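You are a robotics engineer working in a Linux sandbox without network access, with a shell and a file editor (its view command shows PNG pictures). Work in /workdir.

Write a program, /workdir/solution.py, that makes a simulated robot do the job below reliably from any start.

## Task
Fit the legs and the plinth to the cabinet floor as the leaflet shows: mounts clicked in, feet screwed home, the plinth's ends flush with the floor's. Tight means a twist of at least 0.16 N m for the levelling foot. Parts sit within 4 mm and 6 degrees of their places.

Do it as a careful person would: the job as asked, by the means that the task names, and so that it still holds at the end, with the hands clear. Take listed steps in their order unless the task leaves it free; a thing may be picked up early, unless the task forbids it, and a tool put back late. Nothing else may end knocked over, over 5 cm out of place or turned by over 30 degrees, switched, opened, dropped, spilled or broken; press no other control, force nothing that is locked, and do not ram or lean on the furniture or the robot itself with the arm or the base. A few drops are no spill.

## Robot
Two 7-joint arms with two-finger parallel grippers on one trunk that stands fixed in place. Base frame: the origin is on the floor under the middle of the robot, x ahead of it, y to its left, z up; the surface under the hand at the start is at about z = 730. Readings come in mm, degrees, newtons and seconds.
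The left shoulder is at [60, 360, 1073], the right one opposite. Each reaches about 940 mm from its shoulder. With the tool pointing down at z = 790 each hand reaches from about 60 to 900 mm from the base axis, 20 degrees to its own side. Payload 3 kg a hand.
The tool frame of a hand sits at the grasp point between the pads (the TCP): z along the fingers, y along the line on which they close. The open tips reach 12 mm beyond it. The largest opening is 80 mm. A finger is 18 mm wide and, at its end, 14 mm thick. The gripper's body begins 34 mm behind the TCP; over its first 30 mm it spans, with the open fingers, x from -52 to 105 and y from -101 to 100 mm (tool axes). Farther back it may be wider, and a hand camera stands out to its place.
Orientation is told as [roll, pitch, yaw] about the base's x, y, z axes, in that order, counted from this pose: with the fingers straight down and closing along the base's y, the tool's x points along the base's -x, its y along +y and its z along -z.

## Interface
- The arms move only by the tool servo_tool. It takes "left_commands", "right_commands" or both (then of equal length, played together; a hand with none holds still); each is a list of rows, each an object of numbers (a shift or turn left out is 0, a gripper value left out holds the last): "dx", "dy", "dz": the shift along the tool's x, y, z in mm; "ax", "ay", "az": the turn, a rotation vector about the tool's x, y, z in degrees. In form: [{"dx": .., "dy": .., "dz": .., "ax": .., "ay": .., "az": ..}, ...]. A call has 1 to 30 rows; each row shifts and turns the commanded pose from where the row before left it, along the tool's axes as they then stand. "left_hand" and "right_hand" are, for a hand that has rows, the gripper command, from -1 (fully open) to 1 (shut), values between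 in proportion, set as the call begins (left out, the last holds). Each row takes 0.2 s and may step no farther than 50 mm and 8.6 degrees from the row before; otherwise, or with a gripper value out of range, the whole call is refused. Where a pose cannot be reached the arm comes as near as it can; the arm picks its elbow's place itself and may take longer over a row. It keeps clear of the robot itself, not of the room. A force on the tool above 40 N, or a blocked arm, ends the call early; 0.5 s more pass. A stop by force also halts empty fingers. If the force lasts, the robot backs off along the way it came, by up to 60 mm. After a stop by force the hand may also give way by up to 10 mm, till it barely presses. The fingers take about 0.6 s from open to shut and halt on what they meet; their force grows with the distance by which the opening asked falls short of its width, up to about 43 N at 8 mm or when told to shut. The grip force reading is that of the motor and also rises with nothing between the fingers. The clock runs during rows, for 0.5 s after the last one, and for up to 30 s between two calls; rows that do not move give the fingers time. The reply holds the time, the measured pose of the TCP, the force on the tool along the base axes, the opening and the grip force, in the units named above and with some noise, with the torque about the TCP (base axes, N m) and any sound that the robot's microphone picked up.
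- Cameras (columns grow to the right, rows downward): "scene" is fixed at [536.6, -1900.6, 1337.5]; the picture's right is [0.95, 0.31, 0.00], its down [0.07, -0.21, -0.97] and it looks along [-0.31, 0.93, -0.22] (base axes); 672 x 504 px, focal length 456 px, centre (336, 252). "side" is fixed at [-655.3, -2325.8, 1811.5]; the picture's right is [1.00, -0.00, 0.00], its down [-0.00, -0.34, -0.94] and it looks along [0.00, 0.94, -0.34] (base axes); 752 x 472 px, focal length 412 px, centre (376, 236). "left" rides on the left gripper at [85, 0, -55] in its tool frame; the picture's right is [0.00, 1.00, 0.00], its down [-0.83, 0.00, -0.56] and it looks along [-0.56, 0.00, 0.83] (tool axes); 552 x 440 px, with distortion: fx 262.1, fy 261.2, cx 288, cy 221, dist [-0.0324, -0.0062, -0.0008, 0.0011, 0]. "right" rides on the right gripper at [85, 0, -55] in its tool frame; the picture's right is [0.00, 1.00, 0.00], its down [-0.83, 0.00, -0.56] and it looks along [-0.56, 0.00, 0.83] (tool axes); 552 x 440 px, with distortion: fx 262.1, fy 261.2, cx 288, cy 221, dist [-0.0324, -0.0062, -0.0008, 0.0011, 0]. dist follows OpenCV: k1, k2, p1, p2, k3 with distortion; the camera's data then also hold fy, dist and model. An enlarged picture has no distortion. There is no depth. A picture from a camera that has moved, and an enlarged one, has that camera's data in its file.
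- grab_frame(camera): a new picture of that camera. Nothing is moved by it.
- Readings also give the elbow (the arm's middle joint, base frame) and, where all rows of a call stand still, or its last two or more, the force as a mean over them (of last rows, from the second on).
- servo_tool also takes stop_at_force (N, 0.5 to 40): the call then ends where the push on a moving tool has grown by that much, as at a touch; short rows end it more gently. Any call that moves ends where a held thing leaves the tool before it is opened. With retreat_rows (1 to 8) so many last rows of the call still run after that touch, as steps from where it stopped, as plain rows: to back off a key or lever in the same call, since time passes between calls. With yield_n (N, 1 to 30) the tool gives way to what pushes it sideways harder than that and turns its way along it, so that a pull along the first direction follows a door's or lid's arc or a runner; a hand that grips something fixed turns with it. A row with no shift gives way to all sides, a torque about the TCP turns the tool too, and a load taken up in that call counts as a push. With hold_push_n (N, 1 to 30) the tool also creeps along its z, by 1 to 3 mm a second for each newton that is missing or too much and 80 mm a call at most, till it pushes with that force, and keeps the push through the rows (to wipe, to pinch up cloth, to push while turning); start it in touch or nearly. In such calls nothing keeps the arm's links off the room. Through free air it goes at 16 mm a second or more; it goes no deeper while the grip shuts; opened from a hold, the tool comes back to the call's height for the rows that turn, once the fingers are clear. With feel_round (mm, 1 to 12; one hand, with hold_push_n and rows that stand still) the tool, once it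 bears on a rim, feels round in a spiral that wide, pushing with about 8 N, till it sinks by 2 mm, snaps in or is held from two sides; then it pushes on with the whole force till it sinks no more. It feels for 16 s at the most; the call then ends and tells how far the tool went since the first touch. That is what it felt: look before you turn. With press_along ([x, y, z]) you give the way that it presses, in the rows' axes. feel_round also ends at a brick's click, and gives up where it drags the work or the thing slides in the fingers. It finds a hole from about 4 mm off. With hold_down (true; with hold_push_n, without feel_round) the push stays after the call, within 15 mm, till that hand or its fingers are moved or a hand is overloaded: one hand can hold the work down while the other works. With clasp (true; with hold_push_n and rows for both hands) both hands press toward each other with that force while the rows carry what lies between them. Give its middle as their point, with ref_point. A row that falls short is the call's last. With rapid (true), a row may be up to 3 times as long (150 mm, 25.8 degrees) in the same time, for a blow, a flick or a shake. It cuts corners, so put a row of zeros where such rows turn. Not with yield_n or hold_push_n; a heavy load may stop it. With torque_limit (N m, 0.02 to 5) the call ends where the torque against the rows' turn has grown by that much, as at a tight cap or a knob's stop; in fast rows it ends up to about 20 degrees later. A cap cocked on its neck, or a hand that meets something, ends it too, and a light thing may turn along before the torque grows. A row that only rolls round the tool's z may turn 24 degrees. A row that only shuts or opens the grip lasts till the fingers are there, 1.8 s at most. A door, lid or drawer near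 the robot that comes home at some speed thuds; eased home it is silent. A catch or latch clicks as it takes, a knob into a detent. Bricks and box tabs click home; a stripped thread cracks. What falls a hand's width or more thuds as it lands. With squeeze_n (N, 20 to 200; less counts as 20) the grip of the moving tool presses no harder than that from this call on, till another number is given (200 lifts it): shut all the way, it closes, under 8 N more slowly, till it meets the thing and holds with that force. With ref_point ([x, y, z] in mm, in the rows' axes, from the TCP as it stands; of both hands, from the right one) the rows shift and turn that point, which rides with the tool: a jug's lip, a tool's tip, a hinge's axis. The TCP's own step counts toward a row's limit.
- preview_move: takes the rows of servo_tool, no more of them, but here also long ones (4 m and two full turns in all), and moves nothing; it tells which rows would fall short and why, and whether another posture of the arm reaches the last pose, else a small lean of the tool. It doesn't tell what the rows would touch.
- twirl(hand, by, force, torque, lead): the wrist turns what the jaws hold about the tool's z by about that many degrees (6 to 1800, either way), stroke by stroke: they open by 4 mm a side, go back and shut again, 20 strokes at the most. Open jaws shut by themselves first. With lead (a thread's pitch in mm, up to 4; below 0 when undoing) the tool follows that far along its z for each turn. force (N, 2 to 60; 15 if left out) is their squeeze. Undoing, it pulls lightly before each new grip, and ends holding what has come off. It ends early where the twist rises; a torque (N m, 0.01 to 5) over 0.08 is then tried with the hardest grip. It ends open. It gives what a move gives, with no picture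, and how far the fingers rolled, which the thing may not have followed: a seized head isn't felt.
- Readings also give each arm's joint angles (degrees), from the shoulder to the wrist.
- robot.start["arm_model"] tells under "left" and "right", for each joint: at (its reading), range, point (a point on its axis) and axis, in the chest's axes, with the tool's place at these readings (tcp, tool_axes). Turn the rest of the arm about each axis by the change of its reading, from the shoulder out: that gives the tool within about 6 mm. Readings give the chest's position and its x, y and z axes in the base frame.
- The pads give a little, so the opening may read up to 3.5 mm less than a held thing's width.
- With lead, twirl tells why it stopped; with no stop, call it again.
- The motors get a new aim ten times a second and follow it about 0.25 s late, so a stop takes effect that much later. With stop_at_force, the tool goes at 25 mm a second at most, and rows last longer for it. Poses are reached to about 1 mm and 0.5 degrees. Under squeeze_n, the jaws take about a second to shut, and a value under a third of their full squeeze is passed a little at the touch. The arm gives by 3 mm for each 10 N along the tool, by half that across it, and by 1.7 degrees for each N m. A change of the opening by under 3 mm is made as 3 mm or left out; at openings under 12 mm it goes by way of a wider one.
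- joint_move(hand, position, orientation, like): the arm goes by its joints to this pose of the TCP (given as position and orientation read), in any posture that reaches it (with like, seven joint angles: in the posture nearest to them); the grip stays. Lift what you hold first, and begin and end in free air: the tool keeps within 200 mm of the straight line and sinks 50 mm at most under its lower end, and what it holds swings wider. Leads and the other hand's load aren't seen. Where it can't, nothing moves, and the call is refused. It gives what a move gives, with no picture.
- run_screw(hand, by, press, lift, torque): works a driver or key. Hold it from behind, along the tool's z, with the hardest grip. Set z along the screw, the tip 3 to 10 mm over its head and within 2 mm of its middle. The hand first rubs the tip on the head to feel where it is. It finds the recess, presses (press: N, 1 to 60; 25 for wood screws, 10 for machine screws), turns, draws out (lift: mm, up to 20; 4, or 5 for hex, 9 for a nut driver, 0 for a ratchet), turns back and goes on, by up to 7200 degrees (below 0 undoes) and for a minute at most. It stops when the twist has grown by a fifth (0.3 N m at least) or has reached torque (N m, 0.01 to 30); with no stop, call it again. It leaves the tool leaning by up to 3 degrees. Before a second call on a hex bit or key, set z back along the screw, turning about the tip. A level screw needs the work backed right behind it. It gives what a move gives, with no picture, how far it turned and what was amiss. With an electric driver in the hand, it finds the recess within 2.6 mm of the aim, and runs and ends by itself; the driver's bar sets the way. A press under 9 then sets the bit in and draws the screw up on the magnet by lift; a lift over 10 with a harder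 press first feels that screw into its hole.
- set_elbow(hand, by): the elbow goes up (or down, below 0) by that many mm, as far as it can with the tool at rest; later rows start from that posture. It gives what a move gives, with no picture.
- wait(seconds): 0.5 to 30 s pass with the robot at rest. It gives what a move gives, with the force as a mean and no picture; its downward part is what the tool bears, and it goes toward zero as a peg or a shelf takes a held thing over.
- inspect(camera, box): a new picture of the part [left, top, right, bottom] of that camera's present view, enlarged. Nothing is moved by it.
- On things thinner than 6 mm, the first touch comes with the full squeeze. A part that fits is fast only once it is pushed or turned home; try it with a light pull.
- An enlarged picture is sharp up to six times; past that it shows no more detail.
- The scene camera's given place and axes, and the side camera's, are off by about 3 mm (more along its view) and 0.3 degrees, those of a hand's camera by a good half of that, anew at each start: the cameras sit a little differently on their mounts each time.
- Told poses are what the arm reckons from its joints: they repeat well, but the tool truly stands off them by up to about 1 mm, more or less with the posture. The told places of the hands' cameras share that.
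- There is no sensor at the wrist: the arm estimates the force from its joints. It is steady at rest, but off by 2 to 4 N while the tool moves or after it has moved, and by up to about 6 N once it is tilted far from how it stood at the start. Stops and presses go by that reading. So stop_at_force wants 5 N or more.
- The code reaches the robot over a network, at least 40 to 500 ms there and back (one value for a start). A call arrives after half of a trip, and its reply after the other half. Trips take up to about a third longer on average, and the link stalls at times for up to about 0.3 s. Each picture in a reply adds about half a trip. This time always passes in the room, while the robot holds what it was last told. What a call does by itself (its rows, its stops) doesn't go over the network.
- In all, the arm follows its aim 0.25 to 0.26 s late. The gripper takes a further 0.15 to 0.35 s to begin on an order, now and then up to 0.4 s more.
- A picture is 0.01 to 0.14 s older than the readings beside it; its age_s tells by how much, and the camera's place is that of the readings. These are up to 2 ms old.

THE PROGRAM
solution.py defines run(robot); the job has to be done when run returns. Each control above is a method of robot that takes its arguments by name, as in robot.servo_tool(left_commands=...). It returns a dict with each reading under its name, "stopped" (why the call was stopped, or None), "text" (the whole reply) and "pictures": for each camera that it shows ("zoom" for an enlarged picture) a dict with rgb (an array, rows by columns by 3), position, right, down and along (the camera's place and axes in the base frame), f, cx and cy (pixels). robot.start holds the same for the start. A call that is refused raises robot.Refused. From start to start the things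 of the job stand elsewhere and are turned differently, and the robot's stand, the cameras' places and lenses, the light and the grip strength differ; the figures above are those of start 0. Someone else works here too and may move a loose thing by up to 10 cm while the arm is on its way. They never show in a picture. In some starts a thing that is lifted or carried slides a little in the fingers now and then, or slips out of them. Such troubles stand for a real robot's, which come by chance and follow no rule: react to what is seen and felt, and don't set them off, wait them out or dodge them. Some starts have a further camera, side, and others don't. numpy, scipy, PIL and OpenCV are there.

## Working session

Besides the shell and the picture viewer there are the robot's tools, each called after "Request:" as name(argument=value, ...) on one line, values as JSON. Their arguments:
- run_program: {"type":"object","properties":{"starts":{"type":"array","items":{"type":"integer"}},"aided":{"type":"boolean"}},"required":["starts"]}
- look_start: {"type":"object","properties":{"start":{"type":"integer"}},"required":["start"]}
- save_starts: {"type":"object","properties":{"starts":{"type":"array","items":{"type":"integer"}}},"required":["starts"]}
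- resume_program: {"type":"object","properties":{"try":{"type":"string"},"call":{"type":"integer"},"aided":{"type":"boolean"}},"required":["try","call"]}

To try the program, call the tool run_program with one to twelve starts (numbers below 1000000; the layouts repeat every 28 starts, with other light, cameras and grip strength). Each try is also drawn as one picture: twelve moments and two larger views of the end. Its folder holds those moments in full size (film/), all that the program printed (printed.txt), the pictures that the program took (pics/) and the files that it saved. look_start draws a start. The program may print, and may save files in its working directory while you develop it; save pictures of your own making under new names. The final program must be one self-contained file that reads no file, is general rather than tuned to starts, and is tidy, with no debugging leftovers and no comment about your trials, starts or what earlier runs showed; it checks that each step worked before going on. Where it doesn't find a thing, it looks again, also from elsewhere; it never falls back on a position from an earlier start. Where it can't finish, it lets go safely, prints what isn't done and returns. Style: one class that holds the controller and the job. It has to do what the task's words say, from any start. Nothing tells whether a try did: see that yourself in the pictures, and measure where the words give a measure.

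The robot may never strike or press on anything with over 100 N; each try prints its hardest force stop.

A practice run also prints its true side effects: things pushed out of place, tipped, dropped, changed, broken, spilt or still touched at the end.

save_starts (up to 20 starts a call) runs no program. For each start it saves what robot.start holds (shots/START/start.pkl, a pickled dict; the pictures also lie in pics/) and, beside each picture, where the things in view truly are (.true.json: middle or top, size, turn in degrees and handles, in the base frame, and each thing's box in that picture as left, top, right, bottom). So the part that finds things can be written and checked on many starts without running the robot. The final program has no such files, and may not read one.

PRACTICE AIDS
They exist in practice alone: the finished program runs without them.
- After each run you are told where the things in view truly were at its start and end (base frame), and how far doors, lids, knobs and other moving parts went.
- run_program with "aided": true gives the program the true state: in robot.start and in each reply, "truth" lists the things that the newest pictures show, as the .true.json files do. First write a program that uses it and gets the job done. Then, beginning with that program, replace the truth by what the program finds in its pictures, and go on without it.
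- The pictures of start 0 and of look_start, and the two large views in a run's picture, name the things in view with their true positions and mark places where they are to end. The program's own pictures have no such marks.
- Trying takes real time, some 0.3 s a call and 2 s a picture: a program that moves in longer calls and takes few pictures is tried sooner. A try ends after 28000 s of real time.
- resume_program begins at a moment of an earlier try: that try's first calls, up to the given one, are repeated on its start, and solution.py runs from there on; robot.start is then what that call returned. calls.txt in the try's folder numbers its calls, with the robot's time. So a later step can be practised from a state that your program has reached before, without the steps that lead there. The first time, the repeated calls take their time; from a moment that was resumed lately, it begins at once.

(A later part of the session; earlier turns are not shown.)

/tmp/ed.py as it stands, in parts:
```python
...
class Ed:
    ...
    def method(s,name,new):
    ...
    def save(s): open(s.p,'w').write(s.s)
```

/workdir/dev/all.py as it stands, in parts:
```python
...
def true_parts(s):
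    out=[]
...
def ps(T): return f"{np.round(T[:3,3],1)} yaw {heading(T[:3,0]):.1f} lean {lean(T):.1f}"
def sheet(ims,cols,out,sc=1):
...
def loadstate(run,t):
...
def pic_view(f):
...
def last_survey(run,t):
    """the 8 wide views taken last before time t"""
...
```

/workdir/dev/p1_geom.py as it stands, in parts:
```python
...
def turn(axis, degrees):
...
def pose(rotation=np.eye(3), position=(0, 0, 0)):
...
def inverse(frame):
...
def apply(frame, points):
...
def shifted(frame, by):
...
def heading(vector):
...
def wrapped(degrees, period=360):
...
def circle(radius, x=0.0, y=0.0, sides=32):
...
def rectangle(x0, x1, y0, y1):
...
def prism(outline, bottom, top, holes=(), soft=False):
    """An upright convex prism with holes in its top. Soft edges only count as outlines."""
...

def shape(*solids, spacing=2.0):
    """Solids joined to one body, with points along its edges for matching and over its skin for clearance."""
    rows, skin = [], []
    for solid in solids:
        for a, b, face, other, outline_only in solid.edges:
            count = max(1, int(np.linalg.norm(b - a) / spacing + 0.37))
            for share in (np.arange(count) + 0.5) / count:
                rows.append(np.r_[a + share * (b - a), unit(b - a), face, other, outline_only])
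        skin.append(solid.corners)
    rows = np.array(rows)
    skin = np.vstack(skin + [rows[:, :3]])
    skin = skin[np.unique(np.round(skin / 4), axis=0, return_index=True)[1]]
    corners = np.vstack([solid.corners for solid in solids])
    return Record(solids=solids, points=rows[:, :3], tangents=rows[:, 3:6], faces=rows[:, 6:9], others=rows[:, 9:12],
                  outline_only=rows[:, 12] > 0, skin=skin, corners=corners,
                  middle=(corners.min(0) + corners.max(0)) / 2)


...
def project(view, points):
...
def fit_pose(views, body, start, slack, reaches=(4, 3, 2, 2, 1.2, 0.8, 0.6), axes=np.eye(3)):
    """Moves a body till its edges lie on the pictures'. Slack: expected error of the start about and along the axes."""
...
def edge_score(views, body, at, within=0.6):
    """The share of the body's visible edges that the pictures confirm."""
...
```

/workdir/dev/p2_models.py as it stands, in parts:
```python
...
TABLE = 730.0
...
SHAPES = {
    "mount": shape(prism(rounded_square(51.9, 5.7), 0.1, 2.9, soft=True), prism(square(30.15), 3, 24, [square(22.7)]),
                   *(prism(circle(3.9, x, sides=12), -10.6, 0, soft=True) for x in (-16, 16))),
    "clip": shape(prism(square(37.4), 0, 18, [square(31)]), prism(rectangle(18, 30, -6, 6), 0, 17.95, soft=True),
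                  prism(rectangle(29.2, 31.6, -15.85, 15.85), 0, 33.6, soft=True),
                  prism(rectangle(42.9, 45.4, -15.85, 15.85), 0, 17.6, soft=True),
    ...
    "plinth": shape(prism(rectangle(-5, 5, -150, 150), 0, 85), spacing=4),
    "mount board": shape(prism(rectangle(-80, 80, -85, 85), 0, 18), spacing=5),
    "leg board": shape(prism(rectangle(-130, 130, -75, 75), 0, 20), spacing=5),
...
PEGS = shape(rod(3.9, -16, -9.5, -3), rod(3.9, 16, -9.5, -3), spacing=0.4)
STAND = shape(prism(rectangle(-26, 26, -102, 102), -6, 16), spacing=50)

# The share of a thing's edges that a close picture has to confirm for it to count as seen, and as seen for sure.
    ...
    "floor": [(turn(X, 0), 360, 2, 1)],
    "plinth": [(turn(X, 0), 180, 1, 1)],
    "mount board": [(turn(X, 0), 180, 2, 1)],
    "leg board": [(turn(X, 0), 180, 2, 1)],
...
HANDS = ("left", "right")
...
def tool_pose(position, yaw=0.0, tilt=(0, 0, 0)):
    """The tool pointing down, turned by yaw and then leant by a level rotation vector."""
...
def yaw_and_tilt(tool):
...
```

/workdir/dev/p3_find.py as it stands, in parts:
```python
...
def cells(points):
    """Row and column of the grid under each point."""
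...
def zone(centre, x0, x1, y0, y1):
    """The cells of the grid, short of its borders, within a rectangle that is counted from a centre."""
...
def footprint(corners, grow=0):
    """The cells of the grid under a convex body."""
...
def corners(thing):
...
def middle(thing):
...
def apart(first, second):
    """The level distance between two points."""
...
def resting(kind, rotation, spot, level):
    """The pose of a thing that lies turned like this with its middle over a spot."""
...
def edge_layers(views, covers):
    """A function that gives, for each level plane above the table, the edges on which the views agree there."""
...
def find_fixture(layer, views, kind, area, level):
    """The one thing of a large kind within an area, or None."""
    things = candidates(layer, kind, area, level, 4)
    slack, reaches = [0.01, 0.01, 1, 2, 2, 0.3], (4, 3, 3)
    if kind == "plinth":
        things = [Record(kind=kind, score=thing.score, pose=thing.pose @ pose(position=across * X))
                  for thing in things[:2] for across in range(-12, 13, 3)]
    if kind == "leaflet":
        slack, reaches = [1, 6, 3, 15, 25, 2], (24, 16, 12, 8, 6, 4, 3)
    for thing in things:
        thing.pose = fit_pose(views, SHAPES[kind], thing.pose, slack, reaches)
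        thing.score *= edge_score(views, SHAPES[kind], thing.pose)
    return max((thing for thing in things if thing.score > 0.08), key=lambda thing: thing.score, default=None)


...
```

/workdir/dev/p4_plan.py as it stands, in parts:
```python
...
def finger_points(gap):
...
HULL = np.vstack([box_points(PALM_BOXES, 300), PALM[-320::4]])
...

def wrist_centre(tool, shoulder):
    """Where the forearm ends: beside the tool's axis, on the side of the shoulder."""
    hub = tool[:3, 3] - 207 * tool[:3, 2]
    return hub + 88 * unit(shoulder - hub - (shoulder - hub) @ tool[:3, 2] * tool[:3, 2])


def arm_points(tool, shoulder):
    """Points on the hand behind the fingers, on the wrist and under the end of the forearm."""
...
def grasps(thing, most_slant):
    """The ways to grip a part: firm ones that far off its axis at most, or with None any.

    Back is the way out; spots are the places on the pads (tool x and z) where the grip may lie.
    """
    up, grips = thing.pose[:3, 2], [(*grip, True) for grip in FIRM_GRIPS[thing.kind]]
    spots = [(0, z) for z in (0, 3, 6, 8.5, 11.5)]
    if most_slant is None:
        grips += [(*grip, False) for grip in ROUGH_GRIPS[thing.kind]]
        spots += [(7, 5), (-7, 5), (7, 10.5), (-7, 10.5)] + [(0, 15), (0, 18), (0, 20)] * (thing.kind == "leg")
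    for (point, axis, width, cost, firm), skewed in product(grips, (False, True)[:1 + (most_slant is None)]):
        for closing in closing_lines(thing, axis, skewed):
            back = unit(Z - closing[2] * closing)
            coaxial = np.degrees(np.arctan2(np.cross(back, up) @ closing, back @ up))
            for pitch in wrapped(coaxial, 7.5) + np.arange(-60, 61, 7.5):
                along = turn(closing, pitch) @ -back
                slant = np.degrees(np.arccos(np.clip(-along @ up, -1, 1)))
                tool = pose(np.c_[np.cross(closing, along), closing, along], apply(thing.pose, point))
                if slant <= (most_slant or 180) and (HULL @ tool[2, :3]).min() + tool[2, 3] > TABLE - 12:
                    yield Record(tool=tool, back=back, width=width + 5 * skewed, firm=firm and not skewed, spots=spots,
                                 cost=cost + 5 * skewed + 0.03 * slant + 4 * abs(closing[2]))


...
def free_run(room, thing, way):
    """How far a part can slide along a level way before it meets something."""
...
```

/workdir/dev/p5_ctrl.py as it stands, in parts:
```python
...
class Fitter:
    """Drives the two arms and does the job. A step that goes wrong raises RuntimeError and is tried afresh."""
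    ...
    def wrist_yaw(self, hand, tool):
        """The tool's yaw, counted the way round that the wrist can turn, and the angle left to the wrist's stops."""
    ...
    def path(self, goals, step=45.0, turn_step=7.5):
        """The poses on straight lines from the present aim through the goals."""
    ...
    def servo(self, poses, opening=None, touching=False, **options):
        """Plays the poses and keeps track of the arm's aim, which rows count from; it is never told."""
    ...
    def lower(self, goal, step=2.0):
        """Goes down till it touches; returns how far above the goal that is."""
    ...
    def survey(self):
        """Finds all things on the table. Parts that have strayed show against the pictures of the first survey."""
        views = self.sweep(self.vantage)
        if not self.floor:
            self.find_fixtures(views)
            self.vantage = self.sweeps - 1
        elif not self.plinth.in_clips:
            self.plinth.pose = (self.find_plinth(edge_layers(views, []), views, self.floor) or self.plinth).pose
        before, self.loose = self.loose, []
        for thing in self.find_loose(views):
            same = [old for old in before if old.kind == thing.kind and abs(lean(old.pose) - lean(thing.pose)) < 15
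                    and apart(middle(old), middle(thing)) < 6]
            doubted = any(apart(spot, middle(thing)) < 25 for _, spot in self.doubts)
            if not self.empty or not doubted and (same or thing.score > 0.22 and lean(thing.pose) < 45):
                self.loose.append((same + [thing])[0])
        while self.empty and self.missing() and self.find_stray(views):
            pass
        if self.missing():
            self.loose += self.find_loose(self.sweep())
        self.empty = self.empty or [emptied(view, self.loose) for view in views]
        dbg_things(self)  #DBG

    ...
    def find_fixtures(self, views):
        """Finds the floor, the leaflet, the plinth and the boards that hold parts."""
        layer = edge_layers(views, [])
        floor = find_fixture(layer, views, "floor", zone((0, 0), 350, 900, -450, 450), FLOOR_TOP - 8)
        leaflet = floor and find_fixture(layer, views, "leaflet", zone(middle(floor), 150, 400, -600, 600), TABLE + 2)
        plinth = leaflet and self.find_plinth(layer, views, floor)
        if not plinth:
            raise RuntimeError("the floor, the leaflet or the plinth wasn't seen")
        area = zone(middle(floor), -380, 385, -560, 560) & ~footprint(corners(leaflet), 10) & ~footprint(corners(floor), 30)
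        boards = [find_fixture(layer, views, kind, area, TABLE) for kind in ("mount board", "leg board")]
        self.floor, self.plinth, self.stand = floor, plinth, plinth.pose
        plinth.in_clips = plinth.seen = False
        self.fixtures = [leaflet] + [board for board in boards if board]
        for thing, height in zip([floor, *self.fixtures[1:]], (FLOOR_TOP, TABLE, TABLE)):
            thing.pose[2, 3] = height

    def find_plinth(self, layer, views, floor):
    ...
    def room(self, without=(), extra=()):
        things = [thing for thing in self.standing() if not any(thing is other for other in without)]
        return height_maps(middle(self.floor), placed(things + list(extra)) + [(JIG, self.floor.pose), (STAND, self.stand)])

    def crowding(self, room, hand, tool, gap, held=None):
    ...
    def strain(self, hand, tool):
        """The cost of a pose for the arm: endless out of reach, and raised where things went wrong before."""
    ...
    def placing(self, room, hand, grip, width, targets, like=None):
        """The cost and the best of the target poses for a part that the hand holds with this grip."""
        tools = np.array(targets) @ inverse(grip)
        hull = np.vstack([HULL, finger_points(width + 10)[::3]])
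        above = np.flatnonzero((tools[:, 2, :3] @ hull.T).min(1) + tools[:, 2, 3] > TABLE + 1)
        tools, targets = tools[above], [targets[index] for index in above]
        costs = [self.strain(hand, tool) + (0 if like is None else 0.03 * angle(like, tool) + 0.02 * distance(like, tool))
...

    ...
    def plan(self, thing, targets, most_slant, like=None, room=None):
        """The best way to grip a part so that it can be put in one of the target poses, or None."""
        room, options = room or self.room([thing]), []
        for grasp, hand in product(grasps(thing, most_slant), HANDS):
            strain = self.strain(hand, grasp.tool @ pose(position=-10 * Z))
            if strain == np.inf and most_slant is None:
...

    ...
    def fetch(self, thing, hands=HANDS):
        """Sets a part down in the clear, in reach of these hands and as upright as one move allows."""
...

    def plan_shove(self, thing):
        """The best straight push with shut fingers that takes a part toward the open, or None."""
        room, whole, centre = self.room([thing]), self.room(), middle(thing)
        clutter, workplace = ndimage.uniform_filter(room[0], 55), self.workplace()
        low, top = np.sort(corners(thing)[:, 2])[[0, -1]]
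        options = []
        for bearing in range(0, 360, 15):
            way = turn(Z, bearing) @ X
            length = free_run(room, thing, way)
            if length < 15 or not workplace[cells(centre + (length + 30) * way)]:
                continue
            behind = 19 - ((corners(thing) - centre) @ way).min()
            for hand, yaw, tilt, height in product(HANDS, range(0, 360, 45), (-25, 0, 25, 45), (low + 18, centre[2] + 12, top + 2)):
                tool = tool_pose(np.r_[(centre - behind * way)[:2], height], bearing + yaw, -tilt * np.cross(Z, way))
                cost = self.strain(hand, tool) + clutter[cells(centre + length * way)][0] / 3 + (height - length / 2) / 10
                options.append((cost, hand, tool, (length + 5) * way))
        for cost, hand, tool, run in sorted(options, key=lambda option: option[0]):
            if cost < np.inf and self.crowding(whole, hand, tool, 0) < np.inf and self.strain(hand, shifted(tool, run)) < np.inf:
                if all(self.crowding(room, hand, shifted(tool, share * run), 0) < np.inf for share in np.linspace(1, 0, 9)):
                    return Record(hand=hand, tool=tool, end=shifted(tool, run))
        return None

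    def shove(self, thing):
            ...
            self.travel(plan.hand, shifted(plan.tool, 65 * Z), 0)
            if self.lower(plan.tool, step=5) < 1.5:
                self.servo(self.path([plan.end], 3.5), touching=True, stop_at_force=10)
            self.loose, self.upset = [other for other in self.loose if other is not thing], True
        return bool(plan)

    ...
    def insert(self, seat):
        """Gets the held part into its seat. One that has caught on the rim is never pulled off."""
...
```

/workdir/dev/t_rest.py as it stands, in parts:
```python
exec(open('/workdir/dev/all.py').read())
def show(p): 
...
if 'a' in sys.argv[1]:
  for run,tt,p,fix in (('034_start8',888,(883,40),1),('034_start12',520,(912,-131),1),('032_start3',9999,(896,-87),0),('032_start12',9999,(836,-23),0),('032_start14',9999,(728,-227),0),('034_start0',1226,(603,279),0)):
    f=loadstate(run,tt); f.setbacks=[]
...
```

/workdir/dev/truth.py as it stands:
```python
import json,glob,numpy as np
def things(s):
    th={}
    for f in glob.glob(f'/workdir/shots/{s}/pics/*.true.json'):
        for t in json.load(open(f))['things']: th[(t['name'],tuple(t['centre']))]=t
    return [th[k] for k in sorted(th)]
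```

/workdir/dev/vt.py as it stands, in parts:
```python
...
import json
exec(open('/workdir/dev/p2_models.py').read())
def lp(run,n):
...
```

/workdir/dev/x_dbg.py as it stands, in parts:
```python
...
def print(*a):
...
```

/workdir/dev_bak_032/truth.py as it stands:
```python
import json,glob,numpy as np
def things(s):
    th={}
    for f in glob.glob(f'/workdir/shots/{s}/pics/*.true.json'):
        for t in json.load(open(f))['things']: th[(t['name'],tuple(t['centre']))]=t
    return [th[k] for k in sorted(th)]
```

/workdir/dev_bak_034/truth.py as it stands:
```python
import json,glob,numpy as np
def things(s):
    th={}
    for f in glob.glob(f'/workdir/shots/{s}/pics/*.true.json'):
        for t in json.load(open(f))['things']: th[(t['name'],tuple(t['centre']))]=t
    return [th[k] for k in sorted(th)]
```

```bash
cd /workdir; cat > /tmp/ed3.py <<'E'
import sys; sys.path.insert(0,'/workdir/dev'); from ed import Ed
e=Ed('p4_plan.py')
e.rep("if slant <= (most_slant or 180) and (HULL @ tool[2, :3]).min() + tool[2, 3] > TABLE - 12:","if slant <= (most_slant or 180) and headroom(tool) > -12:")
e.rep('''def wrist_centre(''','''def headroom(tools):
    """How far above the table the hand, short of its fingers, is in one pose or in each of several."""
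    return (tools[..., 2, :3] @ HULL.T).min(-1) + tools[..., 2, 3] - TABLE


def wrist_centre(''')
e.s+='''

def shoves(thing, way, length):
    """The ways to move a part with shut fingers, as a cost, a start and a run: push it from behind or stroke its top."""
    skin, centre = apply(thing.pose, SHAPES[thing.kind].skin), middle(thing)
    low, top = np.sort(skin[:, 2])[[0, -1]]
    behind = centre + (((skin - centre) @ way).min() - 19) * way
    crest = skin[skin[:, 2] > top - 3]
    crest = crest.mean(0) + max(((crest - crest.mean(0)) @ way).max() - 9, 0) * way
    for yaw, tilt in product(range(0, 360, 30), (-25, 0, 25, 35, 45)):
        tool = tool_pose((0, 0, 0), heading(way) + yaw, tilt * np.cross(Z, way))
        tips = apply(tool, finger_points(0))
        for height in (low + 6, centre[2], top - 10):
            yield (height - low) / 10, shifted(tool, np.r_[behind[:2], height + 12]), (length + 5) * way
        yield 8, shifted(tool, crest + 3 * Z - tips[tips[:, 2] < tips[:, 2].min() + 1].mean(0)), 36 * way - 15 * Z
'''; e.save()
e=Ed('p5_ctrl.py')
e.rep('''        hull = np.vstack([HULL, finger_points(width + 10)[::3]])
        above = np.flatnonzero((tools[:, 2, :3] @ hull.T).min(1) + tools[:, 2, 3] > TABLE + 1)
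''','''        above = np.flatnonzero(headroom(tools) > 3)
''')
e.rep('''        for grasp, hand in product(grasps(thing, most_slant), HANDS):
''','''        moves = np.array(targets or [thing.pose]) @ inverse(thing.pose)
        usable = [grasp for grasp in grasps(thing, most_slant) if headroom(moves @ grasp.tool).max() > -6]
        for grasp, hand in product(usable, HANDS):
''')
e.method('plan_shove','''
    def plan_shove(self, thing):
        """The best straight move with shut fingers that takes a part toward the open and into reach, or None."""
        room, whole, workplace = self.room([thing]), self.room(), self.workplace()
        clutter, options = ndimage.uniform_filter(room[0], 55), []
        for bearing in range(0, 360, 15):
            way = turn(Z, bearing) @ X
            length = free_run(room, thing, way)
            end = middle(thing) + length * way
            if length >= 15 and workplace[cells(end + 30 * way)]:
                far = min(apart(end, shoulder) for shoulder in self.shoulder.values())
                outcome = clutter[cells(end)][0] / 3 + max(far - 740, 0) / 5 - length / 20
                options += [(outcome + cost + self.strain(hand, tool), hand, tool, run)
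                            for cost, tool, run in shoves(thing, way, length) for hand in HANDS]
        for cost, hand, tool, run in sorted(options, key=lambda option: option[0]):
            if max(cost, self.strain(hand, shifted(tool, run))) < np.inf and all(
                    self.crowding(room if share or run[2] else whole, hand, shifted(tool, share * run), 0) < np.inf
                    for share in np.linspace(0, 1, 9)):
                return Record(hand=hand, tool=tool, end=shifted(tool, run))
        return None
''')
e.rep('''            if self.lower(plan.tool, step=5) < 1.5:
                self.servo(self.path([plan.end], 3.5), touching=True, stop_at_force=10)
''','''            if any(self.lower(plan.tool, step=5) < 3 for _ in range(2)):
                self.servo(self.path([plan.end], 3.5), touching=True, stop_at_force=14)
''')
E
python3 /tmp/ed3.py; sed -i "s/(('034_start8',888,(883,40),1),/(('034_start8',888,(883,40),1),('034_start8',1600,(883,40),1),('034_start12',1480,(912,-131),1),/" dev/t_rest.py; (timeout 560 python3 dev/t_rest.py a > /tmp/a.txt 2>&1 &  timeout 560 python3 dev/t_rest.py b 1 > /tmp/b.txt 2>&1; wait); cat /tmp/a.txt /tmp/b.txt
```

```text
034_start8 foot 0 None None 0.4
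    shove None 0.6
034_start8 foot 0 None None 0.4
    shove None 0.6
034_start12 foot 0 right w46 o60 yaw 13 tilt [  7. -29.   0.] at [ 901. -134.  757.] cost 9.4 [396.   8. 743.] yaw 58.3 lean 0.0 0.8
    shove ('right', '[ 900.5 -131.7  780.1] yaw -170.2 lean 145.0', array([ 875., -157.,  765.])) 0.3
034_start12 foot 0 right w46 o60 yaw 13 tilt [  7. -29.   0.] at [ 901. -134.  757.] cost 9.1 [396.  10. 743.] yaw 88.3 lean 0.0 0.7
    shove ('right', '[ 900.7 -128.7  780.1] yaw -5.2 lean 145.0', array([ 870., -147.,  765.])) 0.3
032_start3 mount 0 right w30 o44 yaw 179 tilt [ -0. -37.   0.] at [895. -87. 768.] cost 8.2 [348.   36.  740.6] yaw -30.7 lean 0.0 0.6
    shove None 0.6
032_start12 mount 0 right w35 o49 yaw -140 tilt [25. -8.  0.] at [833. -27. 766.] cost 12.6 [ 394.  -200.   740.6] yaw -167.6 lean 0.0 1.3
    shove ('right', '[833.4 -24.8 787.6] yaw -4.7 lean 145.0', array([815., -56., 773.])) 0.3
032_start14 leg 90 right w34 o48 yaw -166 tilt [ 0. -0.  0.] at [ 757. -227.  766.] cost 22.1 [448.  48. 730.] yaw 60.3 lean 0.0 3.5
    shove ('right', '[ 729.  -230.5  779.9] yaw -102.6 lean 155.0', array([ 694., -240.,  765.])) 0.5
034_start0 foot 0 left w51 o65 yaw 18 tilt [-11. -11.   0.] at [587. 285. 780.] cost 10.4 [394. 254. 743.] yaw -148.3 lean 0.0 8.8
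    shove ('left', '[596.3 294.4 803.9] yaw 87.5 lean 155.0', array([578., 326., 789.])) 0.6
mount 27 DIRECT 0
mount 118 ->[w52 c11] 27 DIRECT 1
mount 118 ->[w52 c13] 27 DIRECT 1
mount 180 ->[w52 c10] 105 ->[w52 c13] 27 DIRECT 4
clip 90 ->[w64 c8] 25 DIRECT 1
clip 90 ->[w64 c8] 25 DIRECT 1
clip 90 ->[w37.4 c6] 0 DIRECT 0
clip 90 ->[w31.7 c8] 0 DIRECT 1
clip 131 ->[w37.4 c6] 45 DIRECT 1
clip 162 ->[w31.7 c13] 45 DIRECT 1
leg 90 ->[w29 c5] 0 DIRECT 1
leg 180 ->[w29 c8] 90 ->[w29 c6] 0 DIRECT 5
foot 39 DIRECT 0
foot 90 ->[w46 c5] 0 DIRECT 1
foot 180 ->[w46 c11] 90 ->[w46 c6] 0 DIRECT 3
```

```bash
cd /workdir; cat > /tmp/ed3.py <<'E'
import sys; sys.path.insert(0,'/workdir/dev'); from ed import Ed
e=Ed('p4_plan.py')
e.rep('''    for yaw, tilt in product(range(0, 360, 30), (-25, 0, 25, 35, 45)):
        tool = tool_pose((0, 0, 0), heading(way) + yaw, tilt * np.cross(Z, way))
''','''    tilts = [0 * X] + [turn(Z, bearing) @ X * tilt for tilt in (30, 45) for bearing in range(0, 360, 30)]
    for yaw, tilt in product(range(0, 360, 30), tilts):
        tool = tool_pose((0, 0, 0), yaw, tilt)
''')
e.rep("36 * way - 15 * Z","28 * way - 15 * Z")
e=Ed('p5_ctrl.py')
e.rep('''        for bearing in range(0, 360, 15):
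            way = turn(Z, bearing) @ X
            length''','''        for bearing in range(0, 360, 30):
            way = turn(Z, bearing) @ X
            length''')
E
python3 /tmp/ed3.py; timeout 560 python3 dev/t_rest.py a | cut -c1-150; cat > /tmp/v.py <<'E'
exec(open('/workdir/dev/t_rest.py').read())
for tt in (888,1600):
  f=loadstate('034_start8',tt); f.setbacks=[]
  t=min(f.loose,key=lambda t:apart(middle(t),(883,40)))
  for b,d in ((120,12),(150,12),(180,12),(150,6)):
    w=turn(Z,b)@X; t.pose=resting('foot',turn(np.cross(Z,w),39),np.array([883,40,0])+d*w,TABLE)
    p,T=fetch(f,t); print(tt,b,d,p and show(p),p and ps(T))
E
python3 /tmp/v.py x
```

```text
034_start8 foot 0 None None 0.4
    shove None 1.2
034_start8 foot 0 None None 0.4
    shove None 1.2
034_start12 foot 0 right w46 o60 yaw 13 tilt [  7. -29.   0.] at [ 901. -134.  757.] cost 9.4 [396.   8. 743.] yaw 58.3 lean 0.0 0.8
    shove ('right', '[ 901.5 -137.   776.7] yaw -150.0 lean 150.0', array([ 877., -151.,  762.])) 0.5
034_start12 foot 0 right w46 o60 yaw 13 tilt [  7. -29.   0.] at [ 901. -134.  757.] cost 9.1 [396.  10. 743.] yaw 88.3 lean 0.0 0.7
    shove ('right', '[ 902.2 -129.6  779.2] yaw 176.3 lean 150.0', array([ 878., -144.,  764.])) 0.5
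032_start3 mount 0 right w30 o44 yaw 179 tilt [ -0. -37.   0.] at [895. -87. 768.] cost 8.2 [348.   36.  740.6] yaw -30.7 lean 0.0 0.6
    shove ('right', '[890.5 -88.  786.5] yaw 20.8 lean 135.0', array([ 890., -116.,  772.])) 0.8
032_start12 mount 0 right w35 o49 yaw -140 tilt [25. -8.  0.] at [833. -27. 766.] cost 12.6 [ 394.  -200.   740.6] yaw -167.6 lean 0.0 1.3
    shove ('right', '[832.5 -23.3 786.5] yaw -3.4 lean 150.0', array([818., -48., 772.])) 0.8
032_start14 leg 90 right w34 o48 yaw -166 tilt [ 0. -0.  0.] at [ 757. -227.  766.] cost 22.1 [448.  48. 730.] yaw 60.3 lean 0.0 3.5
    shove ('right', '[ 671.7 -227.3  762.6] yaw 90.0 lean 150.0', array([ 757., -227.,  763.])) 0.5
034_start0 foot 0 left w51 o65 yaw 18 tilt [-11. -11.   0.] at [587. 285. 780.] cost 10.4 [394. 254. 743.] yaw -148.3 lean 0.0 8.8
    shove ('left', '[587.2 291.8 804.6] yaw 180.0 lean 150.0', array([573., 316., 790.])) 1.4
888 120 12 None None
888 150 12 None None
888 180 12 None None
888 150 6 None None
1600 120 12 None None
1600 150 12 None None
1600 180 12 None None
1600 150 6 None None
```

```bash
cd /workdir; cat > /tmp/v.py <<'E'
exec(open('/workdir/dev/all.py').read())
f=loadstate('034_start8',888); f.setbacks=[]
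th=min(f.loose,key=lambda t:apart(middle(t),(883,40))); th.pose[:2,3]=(883,40)
room=f.room([th]); h='left'; wp=f.workplace(); print(ps(f.stand),ps(f.fixtures[0].pose))
rows=[]
for b in range(60,200,30):
    way=turn(Z,b)@X; L=free_run(room,th,way); print(b,L,wp[cells(middle(th)+(L+30)*way)])
    for c,tool,run in shoves(th,way,L):
        st=np.linalg.norm(wrist_centre(tool,f.shoulder[h])-f.shoulder[h])
        if st<722:
            worst=(99,)
            for s in (0,0.5,1):
                T=shifted(tool,s*run); pts=np.vstack([arm_points(T,f.shoulder[h])-2*Z,apply(T,finger_points(0))]); d=pts[:,2]-room[2][cells(pts)]
                worst=min(worst,(float(d.min().round(1)),s,apply(inverse(T),pts[d.argmin()]).round().tolist(),pts[d.argmin()].round().tolist()))
            rows.append((worst,b,float(st.round(1)),round(yaw_and_tilt(tool)[0]),np.round(yaw_and_tilt(tool)[1][:2]).tolist(),round(f.wrist_yaw(h,tool)[1])))
rows.sort(reverse=True); [print(r) for r in rows[:10]]
E
python3 /tmp/v.py; python3 - <<'E'
import sys; sys.path.insert(0,'/workdir/dev')
from truth import things
print([(t['name'],t['centre'],t['yaw']) for t in things(8) if 'plinth b' in t['name'] or 'floor' in t['name']])
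E
```

```text
[779.8 102.9 736. ] yaw -0.2 lean 0.0 [838.1 464.  728. ] yaw 1.8 lean 60.7
60 80 [ True]
90 80 [ True]
120 80 [ True]
150 60 [ True]
180 50 [ True]
((1.7, 1, [-44.0, -18.0, -129.0], [791.0, 125.0, 823.0]), 60, 709.2, 180, [-23.0, -39.0], 50)
((-3.3, 1, [-92.0, -9.0, -159.0], [780.0, 200.0, 818.0]), 60, 720.3, 150, [-39.0, -23.0], 20)
((-4.0, 1, [-20.0, 102.0, -40.0], [790.0, 31.0, 817.0]), 90, 713.4, 150, [-39.0, -23.0], 20)
((-11.2, 1, [-20.0, -104.0, -33.0], [869.0, 178.0, 719.0]), 90, 719.6, 180, [-39.0, -23.0], 50)
((-15.4, 1, [-29.0, 95.0, -68.0], [786.0, 28.0, 806.0]), 90, 719.6, 150, [-15.0, -26.0], 19)
((-25.8, 0, [-55.0, 18.0, -83.0], [790.0, 34.0, 795.0]), 60, 710.1, 180, [-0.0, -45.0], 49)
((-32.3, 1, [-29.0, 103.0, -69.0], [791.0, 23.0, 789.0]), 60, 707.8, 150, [-23.0, -39.0], 19)
((-34.9, 1, [-55.0, -18.0, -59.0], [790.0, 97.0, 786.0]), 120, 716.3, 180, [-15.0, -26.0], 50)
((-38.0, 1, [-55.0, -19.0, -83.0], [790.0, 114.0, 783.0]), 90, 702.4, 180, [-23.0, -39.0], 50)
((-38.4, 1, [-55.0, -19.0, -67.0], [792.0, 123.0, 783.0]), 120, 713.7, 180, [-39.0, -23.0], 50)
[('plinth board', [762.0, 111.0, 778.0], -90.0)]
```

```bash
cd /workdir; cat > /tmp/v.py <<'E'
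exec(open('/workdir/dev/all.py').read())
import re
for d in sorted(glob.glob('/workdir/runs/03[24]_start*')):
    s=int(d.split('start')[1]); t=[t for t in true_things(s) if t['name']=='plinth board']
    if not t: print(s,'no truth'); continue
    est=[l for l in open(d+'/log.txt') if '] floor [' in l][:4]
    out=[]
    for l in est:
        m=re.search(r'plinth \[(.*?)\] yaw (\S+)',l); p=np.array(eval(m[1])); out.append(f"({p[0]-t[0]['centre'][0]:.0f},{p[1]-t[0]['centre'][1]:.0f},{wrapped(float(m[2])-t[0]['yaw']-90,180):.1f})")
    print(d[-11:],t[0]['centre'],t[0]['size'],*out)
E
python3 /tmp/v.py
```

```text
/032_start0 [727.0, 181.0, 778.0] [300.0, 10.0, 85.0] (-1,0,-0.5) (-1,1,-0.2) (-1,1,-0.5) (-1,0,-0.5)
/032_start1 [817.0, -113.0, 778.0] [300.0, 10.0, 85.0] (20,-29,-0.2) (4,3,-0.4) (3,0,-0.1) (23,-39,0.0)
032_start12 [726.0, -74.0, 778.0] [300.0, 10.0, 85.0] (-0,0,0.0) (-0,1,0.0) (-0,0,-0.1) (-0,1,-0.1)
032_start14 [785.0, -49.0, 778.0] [300.0, 10.0, 85.0] (1,-1,-0.2) (2,-2,-0.2) (1,1,-0.2) (1,1,-0.1)
032_start15 [767.0, 58.0, 778.0] [300.0, 10.0, 85.0] (1,0,0.1)
032_start19 [838.0, -35.0, 778.0] [300.0, 10.0, 85.0] (0,2,0.8) (0,2,0.8) (5,-5,0.1) (-2,5,0.9)
/032_start2 [721.0, 63.0, 778.0] [300.0, 10.0, 85.0] (-1,0,0.1) (-1,0,0.1) (-1,1,0.2) (-1,0,0.2)
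032_start21 [723.0, -7.0, 778.0] [300.0, 10.0, 85.0] (-1,-1,-0.8) (70,302,2.1) (-2,1,-0.8) (-2,-1,-0.7)
032_start25 [741.0, -159.0, 778.0] [300.0, 10.0, 85.0] (1,1,0.1) (3,1,0.2) (1,1,0.1) (2,-1,0.1)
/032_start3 [776.0, -63.0, 778.0] [300.0, 10.0, 85.0] (-0,0,0.1) (-1,1,0.8) (8,-0,0.9) (-0,0,0.1)
/032_start5 [719.0, 274.0, 778.0] [300.0, 10.0, 85.0] (2,-0,0.0) (1,8,0.2) (3,-14,0.2) (1,20,0.1)
/032_start9 [736.0, -21.0, 778.0] [300.0, 10.0, 85.0] (-2,4,0.1) (-2,2,0.0) (-2,4,0.2) (-2,4,0.2)
/034_start0 [727.0, 181.0, 778.0] [300.0, 10.0, 85.0] (-1,0,-0.5) (-1,2,-0.2) (-1,1,-0.5) (-1,0,-0.5)
034_start10 [716.0, 35.0, 778.0] [300.0, 10.0, 85.0] (2,-1,0.1) (1,-0,0.0) (1,-0,0.0)
034_start12 [726.0, -74.0, 778.0] [300.0, 10.0, 85.0] (-0,1,0.0) (-0,1,0.0) (-0,0,-0.1) (-0,1,0.0)
034_start14 [785.0, -49.0, 778.0] [300.0, 10.0, 85.0] (1,-1,-0.2) (2,8,-0.2) (1,1,-0.2) (1,1,-0.2)
/034_start2 [721.0, 63.0, 778.0] [300.0, 10.0, 85.0] (-1,0,0.1) (15,-1,0.2) (3,-1,0.1) (14,0,0.2)
/034_start3 [776.0, -63.0, 778.0] [300.0, 10.0, 85.0] (0,-0,0.1) (16,8,-0.2) (6,1,0.9)
/034_start4 [717.0, -71.0, 778.0] [300.0, 10.0, 85.0] (-1,-1,0.0)
/034_start6 [775.0, -76.0, 778.0] [300.0, 10.0, 85.0] (1,-0,-0.2) (2,11,-0.2) (1,-1,-0.2) (3,13,-0.2)
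/034_start7 [727.0, -58.0, 778.0] [300.0, 10.0, 85.0] (6,-4,0.1) (6,-4,0.2) (-0,-2,-0.1) (6,-4,0.1)
/034_start8 [762.0, 111.0, 778.0] [300.0, 10.0, 85.0] (18,-8,-0.2) (22,3,-0.2) (12,6,-0.7) (-6,-2,0.2)
```

```bash
cd /workdir; cat > /tmp/v.py <<'E'
exec(open('/workdir/dev/all.py').read())
ims=[]
for run,s in (('034_start8',8),('032_start1',1)):
    vs=last_survey(run,62); t=[t for t in true_parts(s) if t.kind=='plinth'][0]
    for v in sorted(vs,key=lambda v:apart(v.pose[:3,3],t.centre))[:4]:
        c=project(v,t.centre)[0]; sc=2.6; M=np.array([[sc,0,400-c[0]*sc],[0,sc,130-c[1]*sc]])
        a=cv2.warpAffine(((v.rgb[:,:,::-1]/255.)**0.7*255).astype(np.uint8),M,(800,260),flags=cv2.INTER_CUBIC)
        for q in project(v,corners(t)): q=M@[*q,1]; cv2.circle(a,(int(q[0]),int(q[1])),2,(0,255,0),-1)
        ims.append(a)
sheet(ims,2,'/tmp/a.png',1)
E
rm /tmp/a.png; python3 /tmp/v.py
```

```text
(no output)
```

View /tmp/a.png

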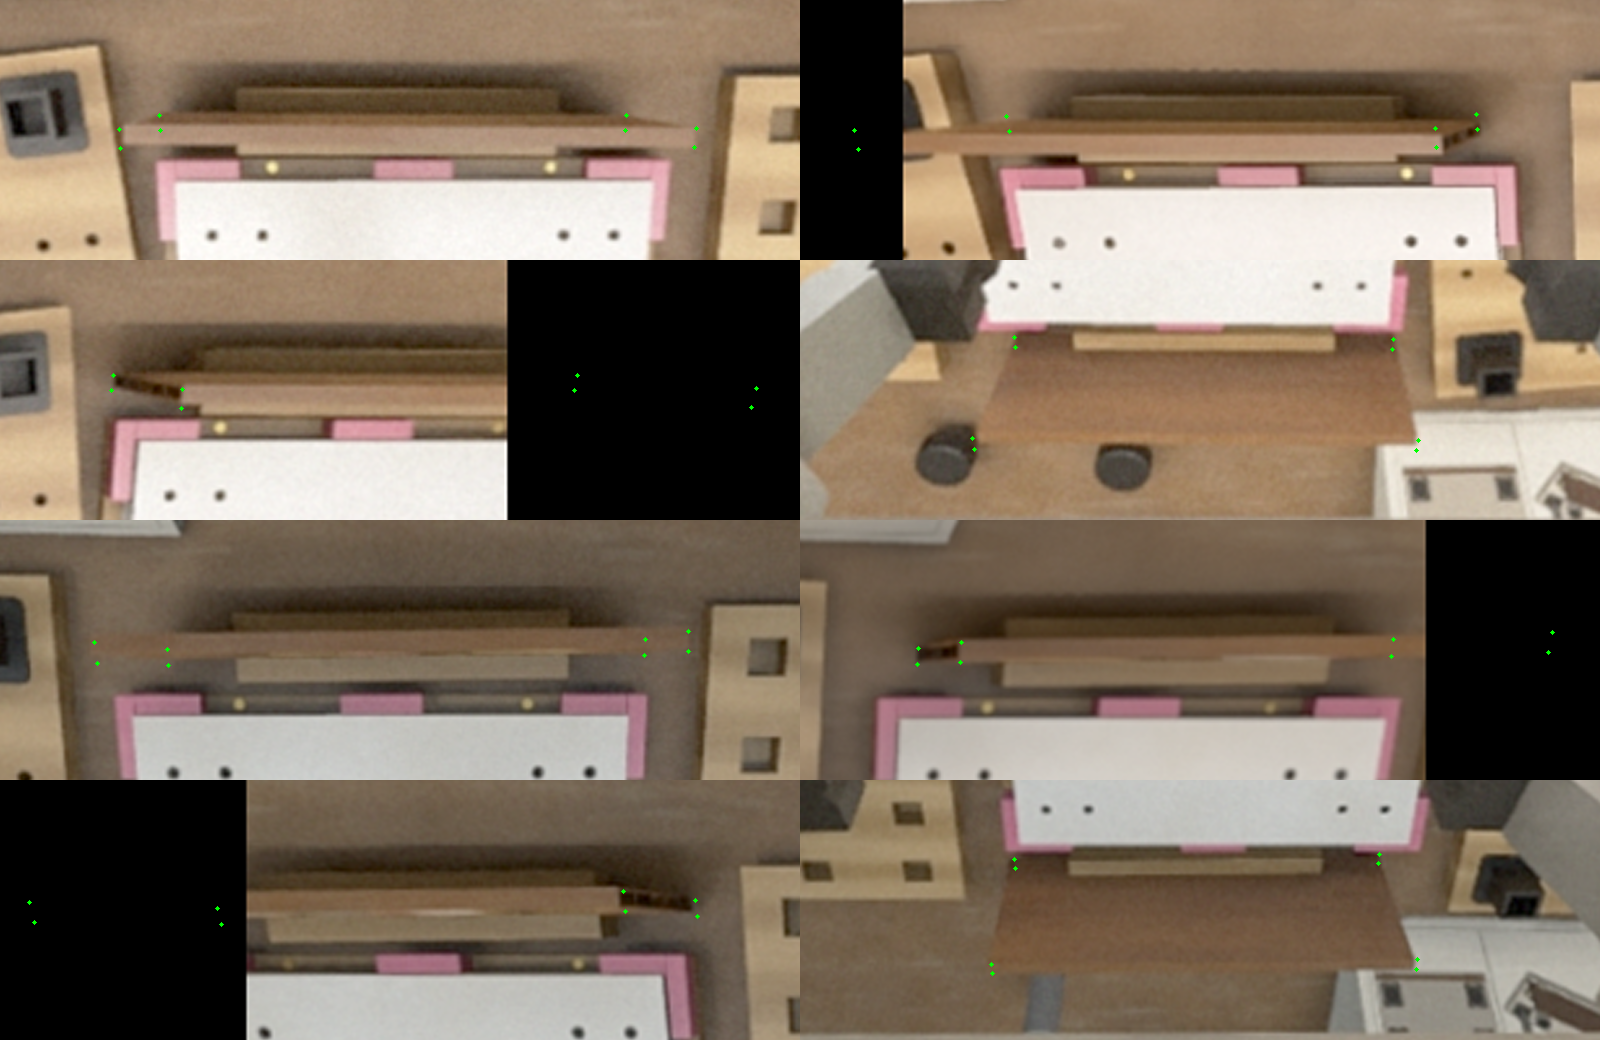

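```bash
cd /workdir; cat > /tmp/v.py <<'E'
exec(open('/workdir/dev/all.py').read())
data=[]
for run in ('034_start8','032_start1','034_start7','034_start2','034_start3','032_start5'):
    s=int(run.split('start')[1]); vs=last_survey(run,62) or last_survey(run,70); t=[t for t in true_parts(s) if t.kind=='plinth'][0]
    vs=sorted(vs,key=lambda v:apart(v.pose[:3,3],t.centre))[:6]
    for v in vs: v.blockers+=[(SHAPES['plinth'],t.pose)]
    data.append((vs,t.pose))
def sc(w,l,h):
    b=shape(*(prism(rectangle(a,a+w-5,-l,l),-5.5,h) for a in (5,-w)),spacing=4)
    return np.mean([edge_score(vs,b,fit_pose(vs,b,T,[.01,.01,.3,1,1,.1],(3,2))) for vs,T in data])
best=[24,100,16]
for it in range(2):
  for i,rng in enumerate((range(18,31,2),range(96,105,2),range(8,28,2))):
    r=[(round(sc(*[x if j!=i else y for j,x in enumerate(best)]),3),y) for y in rng]; best[i]=max(r)[1]
    if it: print(i,[(float(a),b) for a,b in r])
print(best)
E
python3 /tmp/v.py
```

```text
0 [(0.446, 18), (0.387, 20), (0.369, 22), (0.335, 24), (0.3, 26), (0.324, 28), (0.313, 30)]
1 [(0.428, 96), (0.434, 98), (0.446, 100), (0.443, 102), (0.431, 104)]
2 [(0.388, 8), (0.392, 10), (0.412, 12), (0.446, 14), (0.43, 16), (0.409, 18), (0.401, 20), (0.386, 22), (0.376, 24), (0.381, 26)]
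[18, 100, 14]
```

```bash
cd /workdir; sed -i 's/^best=.*/best=[18,100,14]/; s/(range(18,31,2),range(96,105,2),range(8,28,2))/(range(15,21),range(99,103),range(12,18))/' /tmp/v.py; python3 /tmp/v.py
cat > /tmp/ed3.py <<'E'
import sys; sys.path.insert(0,'/workdir/dev'); from ed import Ed
e=Ed('p2_models.py')
e.rep('''    "mount board": shape(''','''    "stand": shape(prism(rectangle(-5, 5, -150, 150), 0, 85),
                   *(prism(rectangle(x, x + 12, -100, 100), -6, 14.5) for x in (-17.5, 5.5)), spacing=4),
    "mount board": shape(''')
e.rep('''STAND = shape(prism(rectangle(-26, 26, -102, 102), -6, 16), spacing=50)
''','''RAILS = shape(prism(rectangle(-20, 20, -102, 102), -6, 16), spacing=50)
''')
e.rep('''    "plinth": [(turn(X, 0), 180, 1, 1)],
''','''    "stand": [(turn(X, 0), 180, 1, 1)],
''')
e=Ed('p3_find.py')
e.rep('''    if kind == "plinth":
        things = [Record(kind=kind, score=thing.score, pose=thing.pose @ pose(position=across * X))
                  for thing in things[:2] for across in range(-12, 13, 3)]
''','''    if kind == "stand":
        things = [Record(kind=kind, score=thing.score, pose=thing.pose @ pose(position=(across, along, 0)))
                  for thing in things[:2] for across in range(-20, 21, 4) for along in (-8, 0, 8)]
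''')
e=Ed('p5_ctrl.py')
e.rep("(STAND, self.stand)","(RAILS, self.stand)")
e.rep('''        elif not self.plinth.in_clips:
            self.plinth.pose = (self.find_plinth(edge_layers(views, []), views, self.floor) or self.plinth).pose
''','')
e.rep('''        plinth = leaflet and self.find_plinth(layer, views, floor)
        if not plinth:
''','''        area = floor and zone(middle(floor), -300, 300, -300, 300) & ~footprint(corners(floor), 20)
        stand = leaflet and find_fixture(layer, views, "stand", area, TABLE)
        if not stand:
''')
e.rep('''        self.floor, self.plinth, self.stand = floor, plinth, plinth.pose
        plinth.in_clips = plinth.seen = False
''','''        self.floor, self.stand = floor, stand.pose
        self.plinth = Record(kind="plinth", pose=stand.pose, in_clips=False, seen=False)
''')
e.method('find_plinth','')
E
python3 /tmp/ed3.py; cat > /tmp/v.py <<'E'
exec(open('/workdir/dev/all.py').read())
runs=sorted(glob.glob('/workdir/runs/03[24]_start*'))[int(sys.argv[1])::2]
for d in runs:
    s=int(d.split('start')[1]); t=[t for t in true_parts(s) if t.kind=='plinth'][0]
    fs=sorted((f for f in glob.glob(f'{d}/pics/*.png') if ('left' in f or 'right' in f) and '/000_' not in f),key=lambda f:int(f.split('/')[-1].split('_')[0]))
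    vs=[pic_view(x) for x in fs[:8]]; f=Fitter.__new__(Fitter); t0=time.time(); f.find_fixtures(vs)
    print(d[-11:],(f.stand-t.pose)[:3,3].round(1),round(wrapped(heading(f.stand[:3,0])-heading(t.pose[:3,0]),180),1),round(edge_score(vs,SHAPES['stand'],f.stand),2),round(time.time()-t0),flush=True)
E
(python3 /tmp/v.py 0 > /tmp/a.txt 2>&1 & python3 /tmp/v.py 1 > /tmp/b.txt 2>&1; wait); cat /tmp/a.txt /tmp/b.txt
```

```text
0 [(0.39, 15), (0.416, 16), (0.432, 17), (0.452, 18), (0.43, 19), (0.405, 20)]
1 [(0.444, 99), (0.449, 100), (0.452, 101), (0.444, 102)]
2 [(0.413, 12), (0.428, 13), (0.446, 14), (0.452, 15), (0.436, 16), (0.421, 17)]
[18, 101, 15]
/032_start0 [-1.5 -3.6  0.7] -0.1 0.49 12
032_start12 [-1.5  1.8  0.9] -0.0 0.45 14
032_start15 [0.8 0.  0.5] 0.1 0.45 14
/032_start2 [-1.   0.3  1.1] 0.1 0.48 14
032_start25 [ 2.6 -4.6  1.7] 0.1 0.43 14
/032_start5 [ 1.5 -0.3  1. ] -0.0 0.54 13
/034_start0 [-1.5 -3.7  0.5] -0.1 0.5 13
034_start12 [-0.4  0.6  1.2] -0.1 0.47 14
/034_start2 [-1.1 -0.   1.1] 0.1 0.49 13
/034_start4 [-1.1 -1.1  1.5] 0.0 0.56 14
/034_start7 [ 8.8 -0.8 -1. ] 0.1 0.35 14
/032_start1 [ 3.   0.4 -0. ] -0.1 0.4 13
032_start14 [ 1.2 -1.2  0.5] -0.1 0.38 13
032_start19 [-0.2  3.   1.5] 0.1 0.42 14
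032_start21 [ 0.8  0.9 -1. ] 0.0 0.42 15
/032_start3 [-18.5   3.8   0.1] 0.9 0.36 14
/032_start9 [-1.1 -1.8  2.1] 0.2 0.46 14
034_start10 [ 1.9 -0.9  1.1] 0.1 0.6 14
034_start14 [ 1.1 -0.8  0.7] -0.2 0.41 13
/034_start3 [2.1 0.7 0.9] -0.1 0.36 13
/034_start6 [1.3 0.5 0.4] 0.1 0.39 14
/034_start8 [-5.5  1.2  0.1] -0.0 0.42 14
```

```bash
cd /workdir; cat > /tmp/ed3.py <<'E'
import sys; sys.path.insert(0,'/workdir/dev'); from ed import Ed
e=Ed('p2_models.py')
e.rep('''*(prism(rectangle(x, x + 12, -100, 100), -6, 14.5) for x in (-17.5, 5.5)), spacing=4),''','''*(prism(rectangle(x, x + 12.5, -100.5, 100.5), -6, 14.5) for x in (-18, 5.5)), spacing=1.3, most=40),''')
e=Ed('p1_geom.py')
e.rep("def shape(*solids, spacing=2.0):","def shape(*solids, spacing=2.0, most=100):")
e.rep("count = max(1, int(np.linalg.norm(b - a) / spacing + 0.37))","count = int(np.clip(np.linalg.norm(b - a) / spacing + 0.37, 1, most))")
E
python3 /tmp/ed3.py; (python3 /tmp/v.py 0 > /tmp/a.txt 2>&1 & python3 /tmp/v.py 1 > /tmp/b.txt 2>&1; wait); cat /tmp/a.txt /tmp/b.txt
```

```text
/032_start0 [-0.8  0.8  1. ] -0.2 0.54 16
032_start12 [-1.5  0.5  1. ] -0.0 0.47 15
032_start15 [ 1.  -0.2  0.7] 0.0 0.47 15
/032_start2 [-1.   0.1  1.1] 0.2 0.51 15
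032_start25 [1.2 0.9 1. ] 0.0 0.45 14
/032_start5 [ 1.5 -0.4  1.1] -0.0 0.52 12
/034_start0 [0.2 0.7 1. ] -0.1 0.49 12
034_start12 [-1.5  0.7  0.8] -0.0 0.47 12
/034_start2 [-1.  -0.5  1.1] 0.1 0.51 12
/034_start4 [-1.2 -1.2  1.6] 0.0 0.54 12
/034_start7 [-3.  -1.8  1.1] -0.1 0.34 12
/032_start1 [2.8 0.7 0.1] -0.0 0.41 16
032_start14 [1.3 1.3 0.7] -0.1 0.41 16
032_start19 [-0.3  2.7  1.8] 0.1 0.44 17
032_start21 [ 0.7  0.7 -0.5] -1.1 0.44 15
/032_start3 [-0.1 -0.3  1.5] 0.1 0.44 14
/032_start9 [-1.8  2.8  1.9] -0.0 0.42 13
034_start10 [ 1.7 -0.6  1. ] 0.0 0.56 12
034_start14 [1.2 0.9 1. ] -0.2 0.43 13
/034_start3 [-0.2 -0.4  1.4] 0.0 0.47 13
/034_start6 [1.  0.3 1.1] 0.2 0.39 13
/034_start8 [ 0.2 -0.5  0.3] -1.0 0.42 12
```

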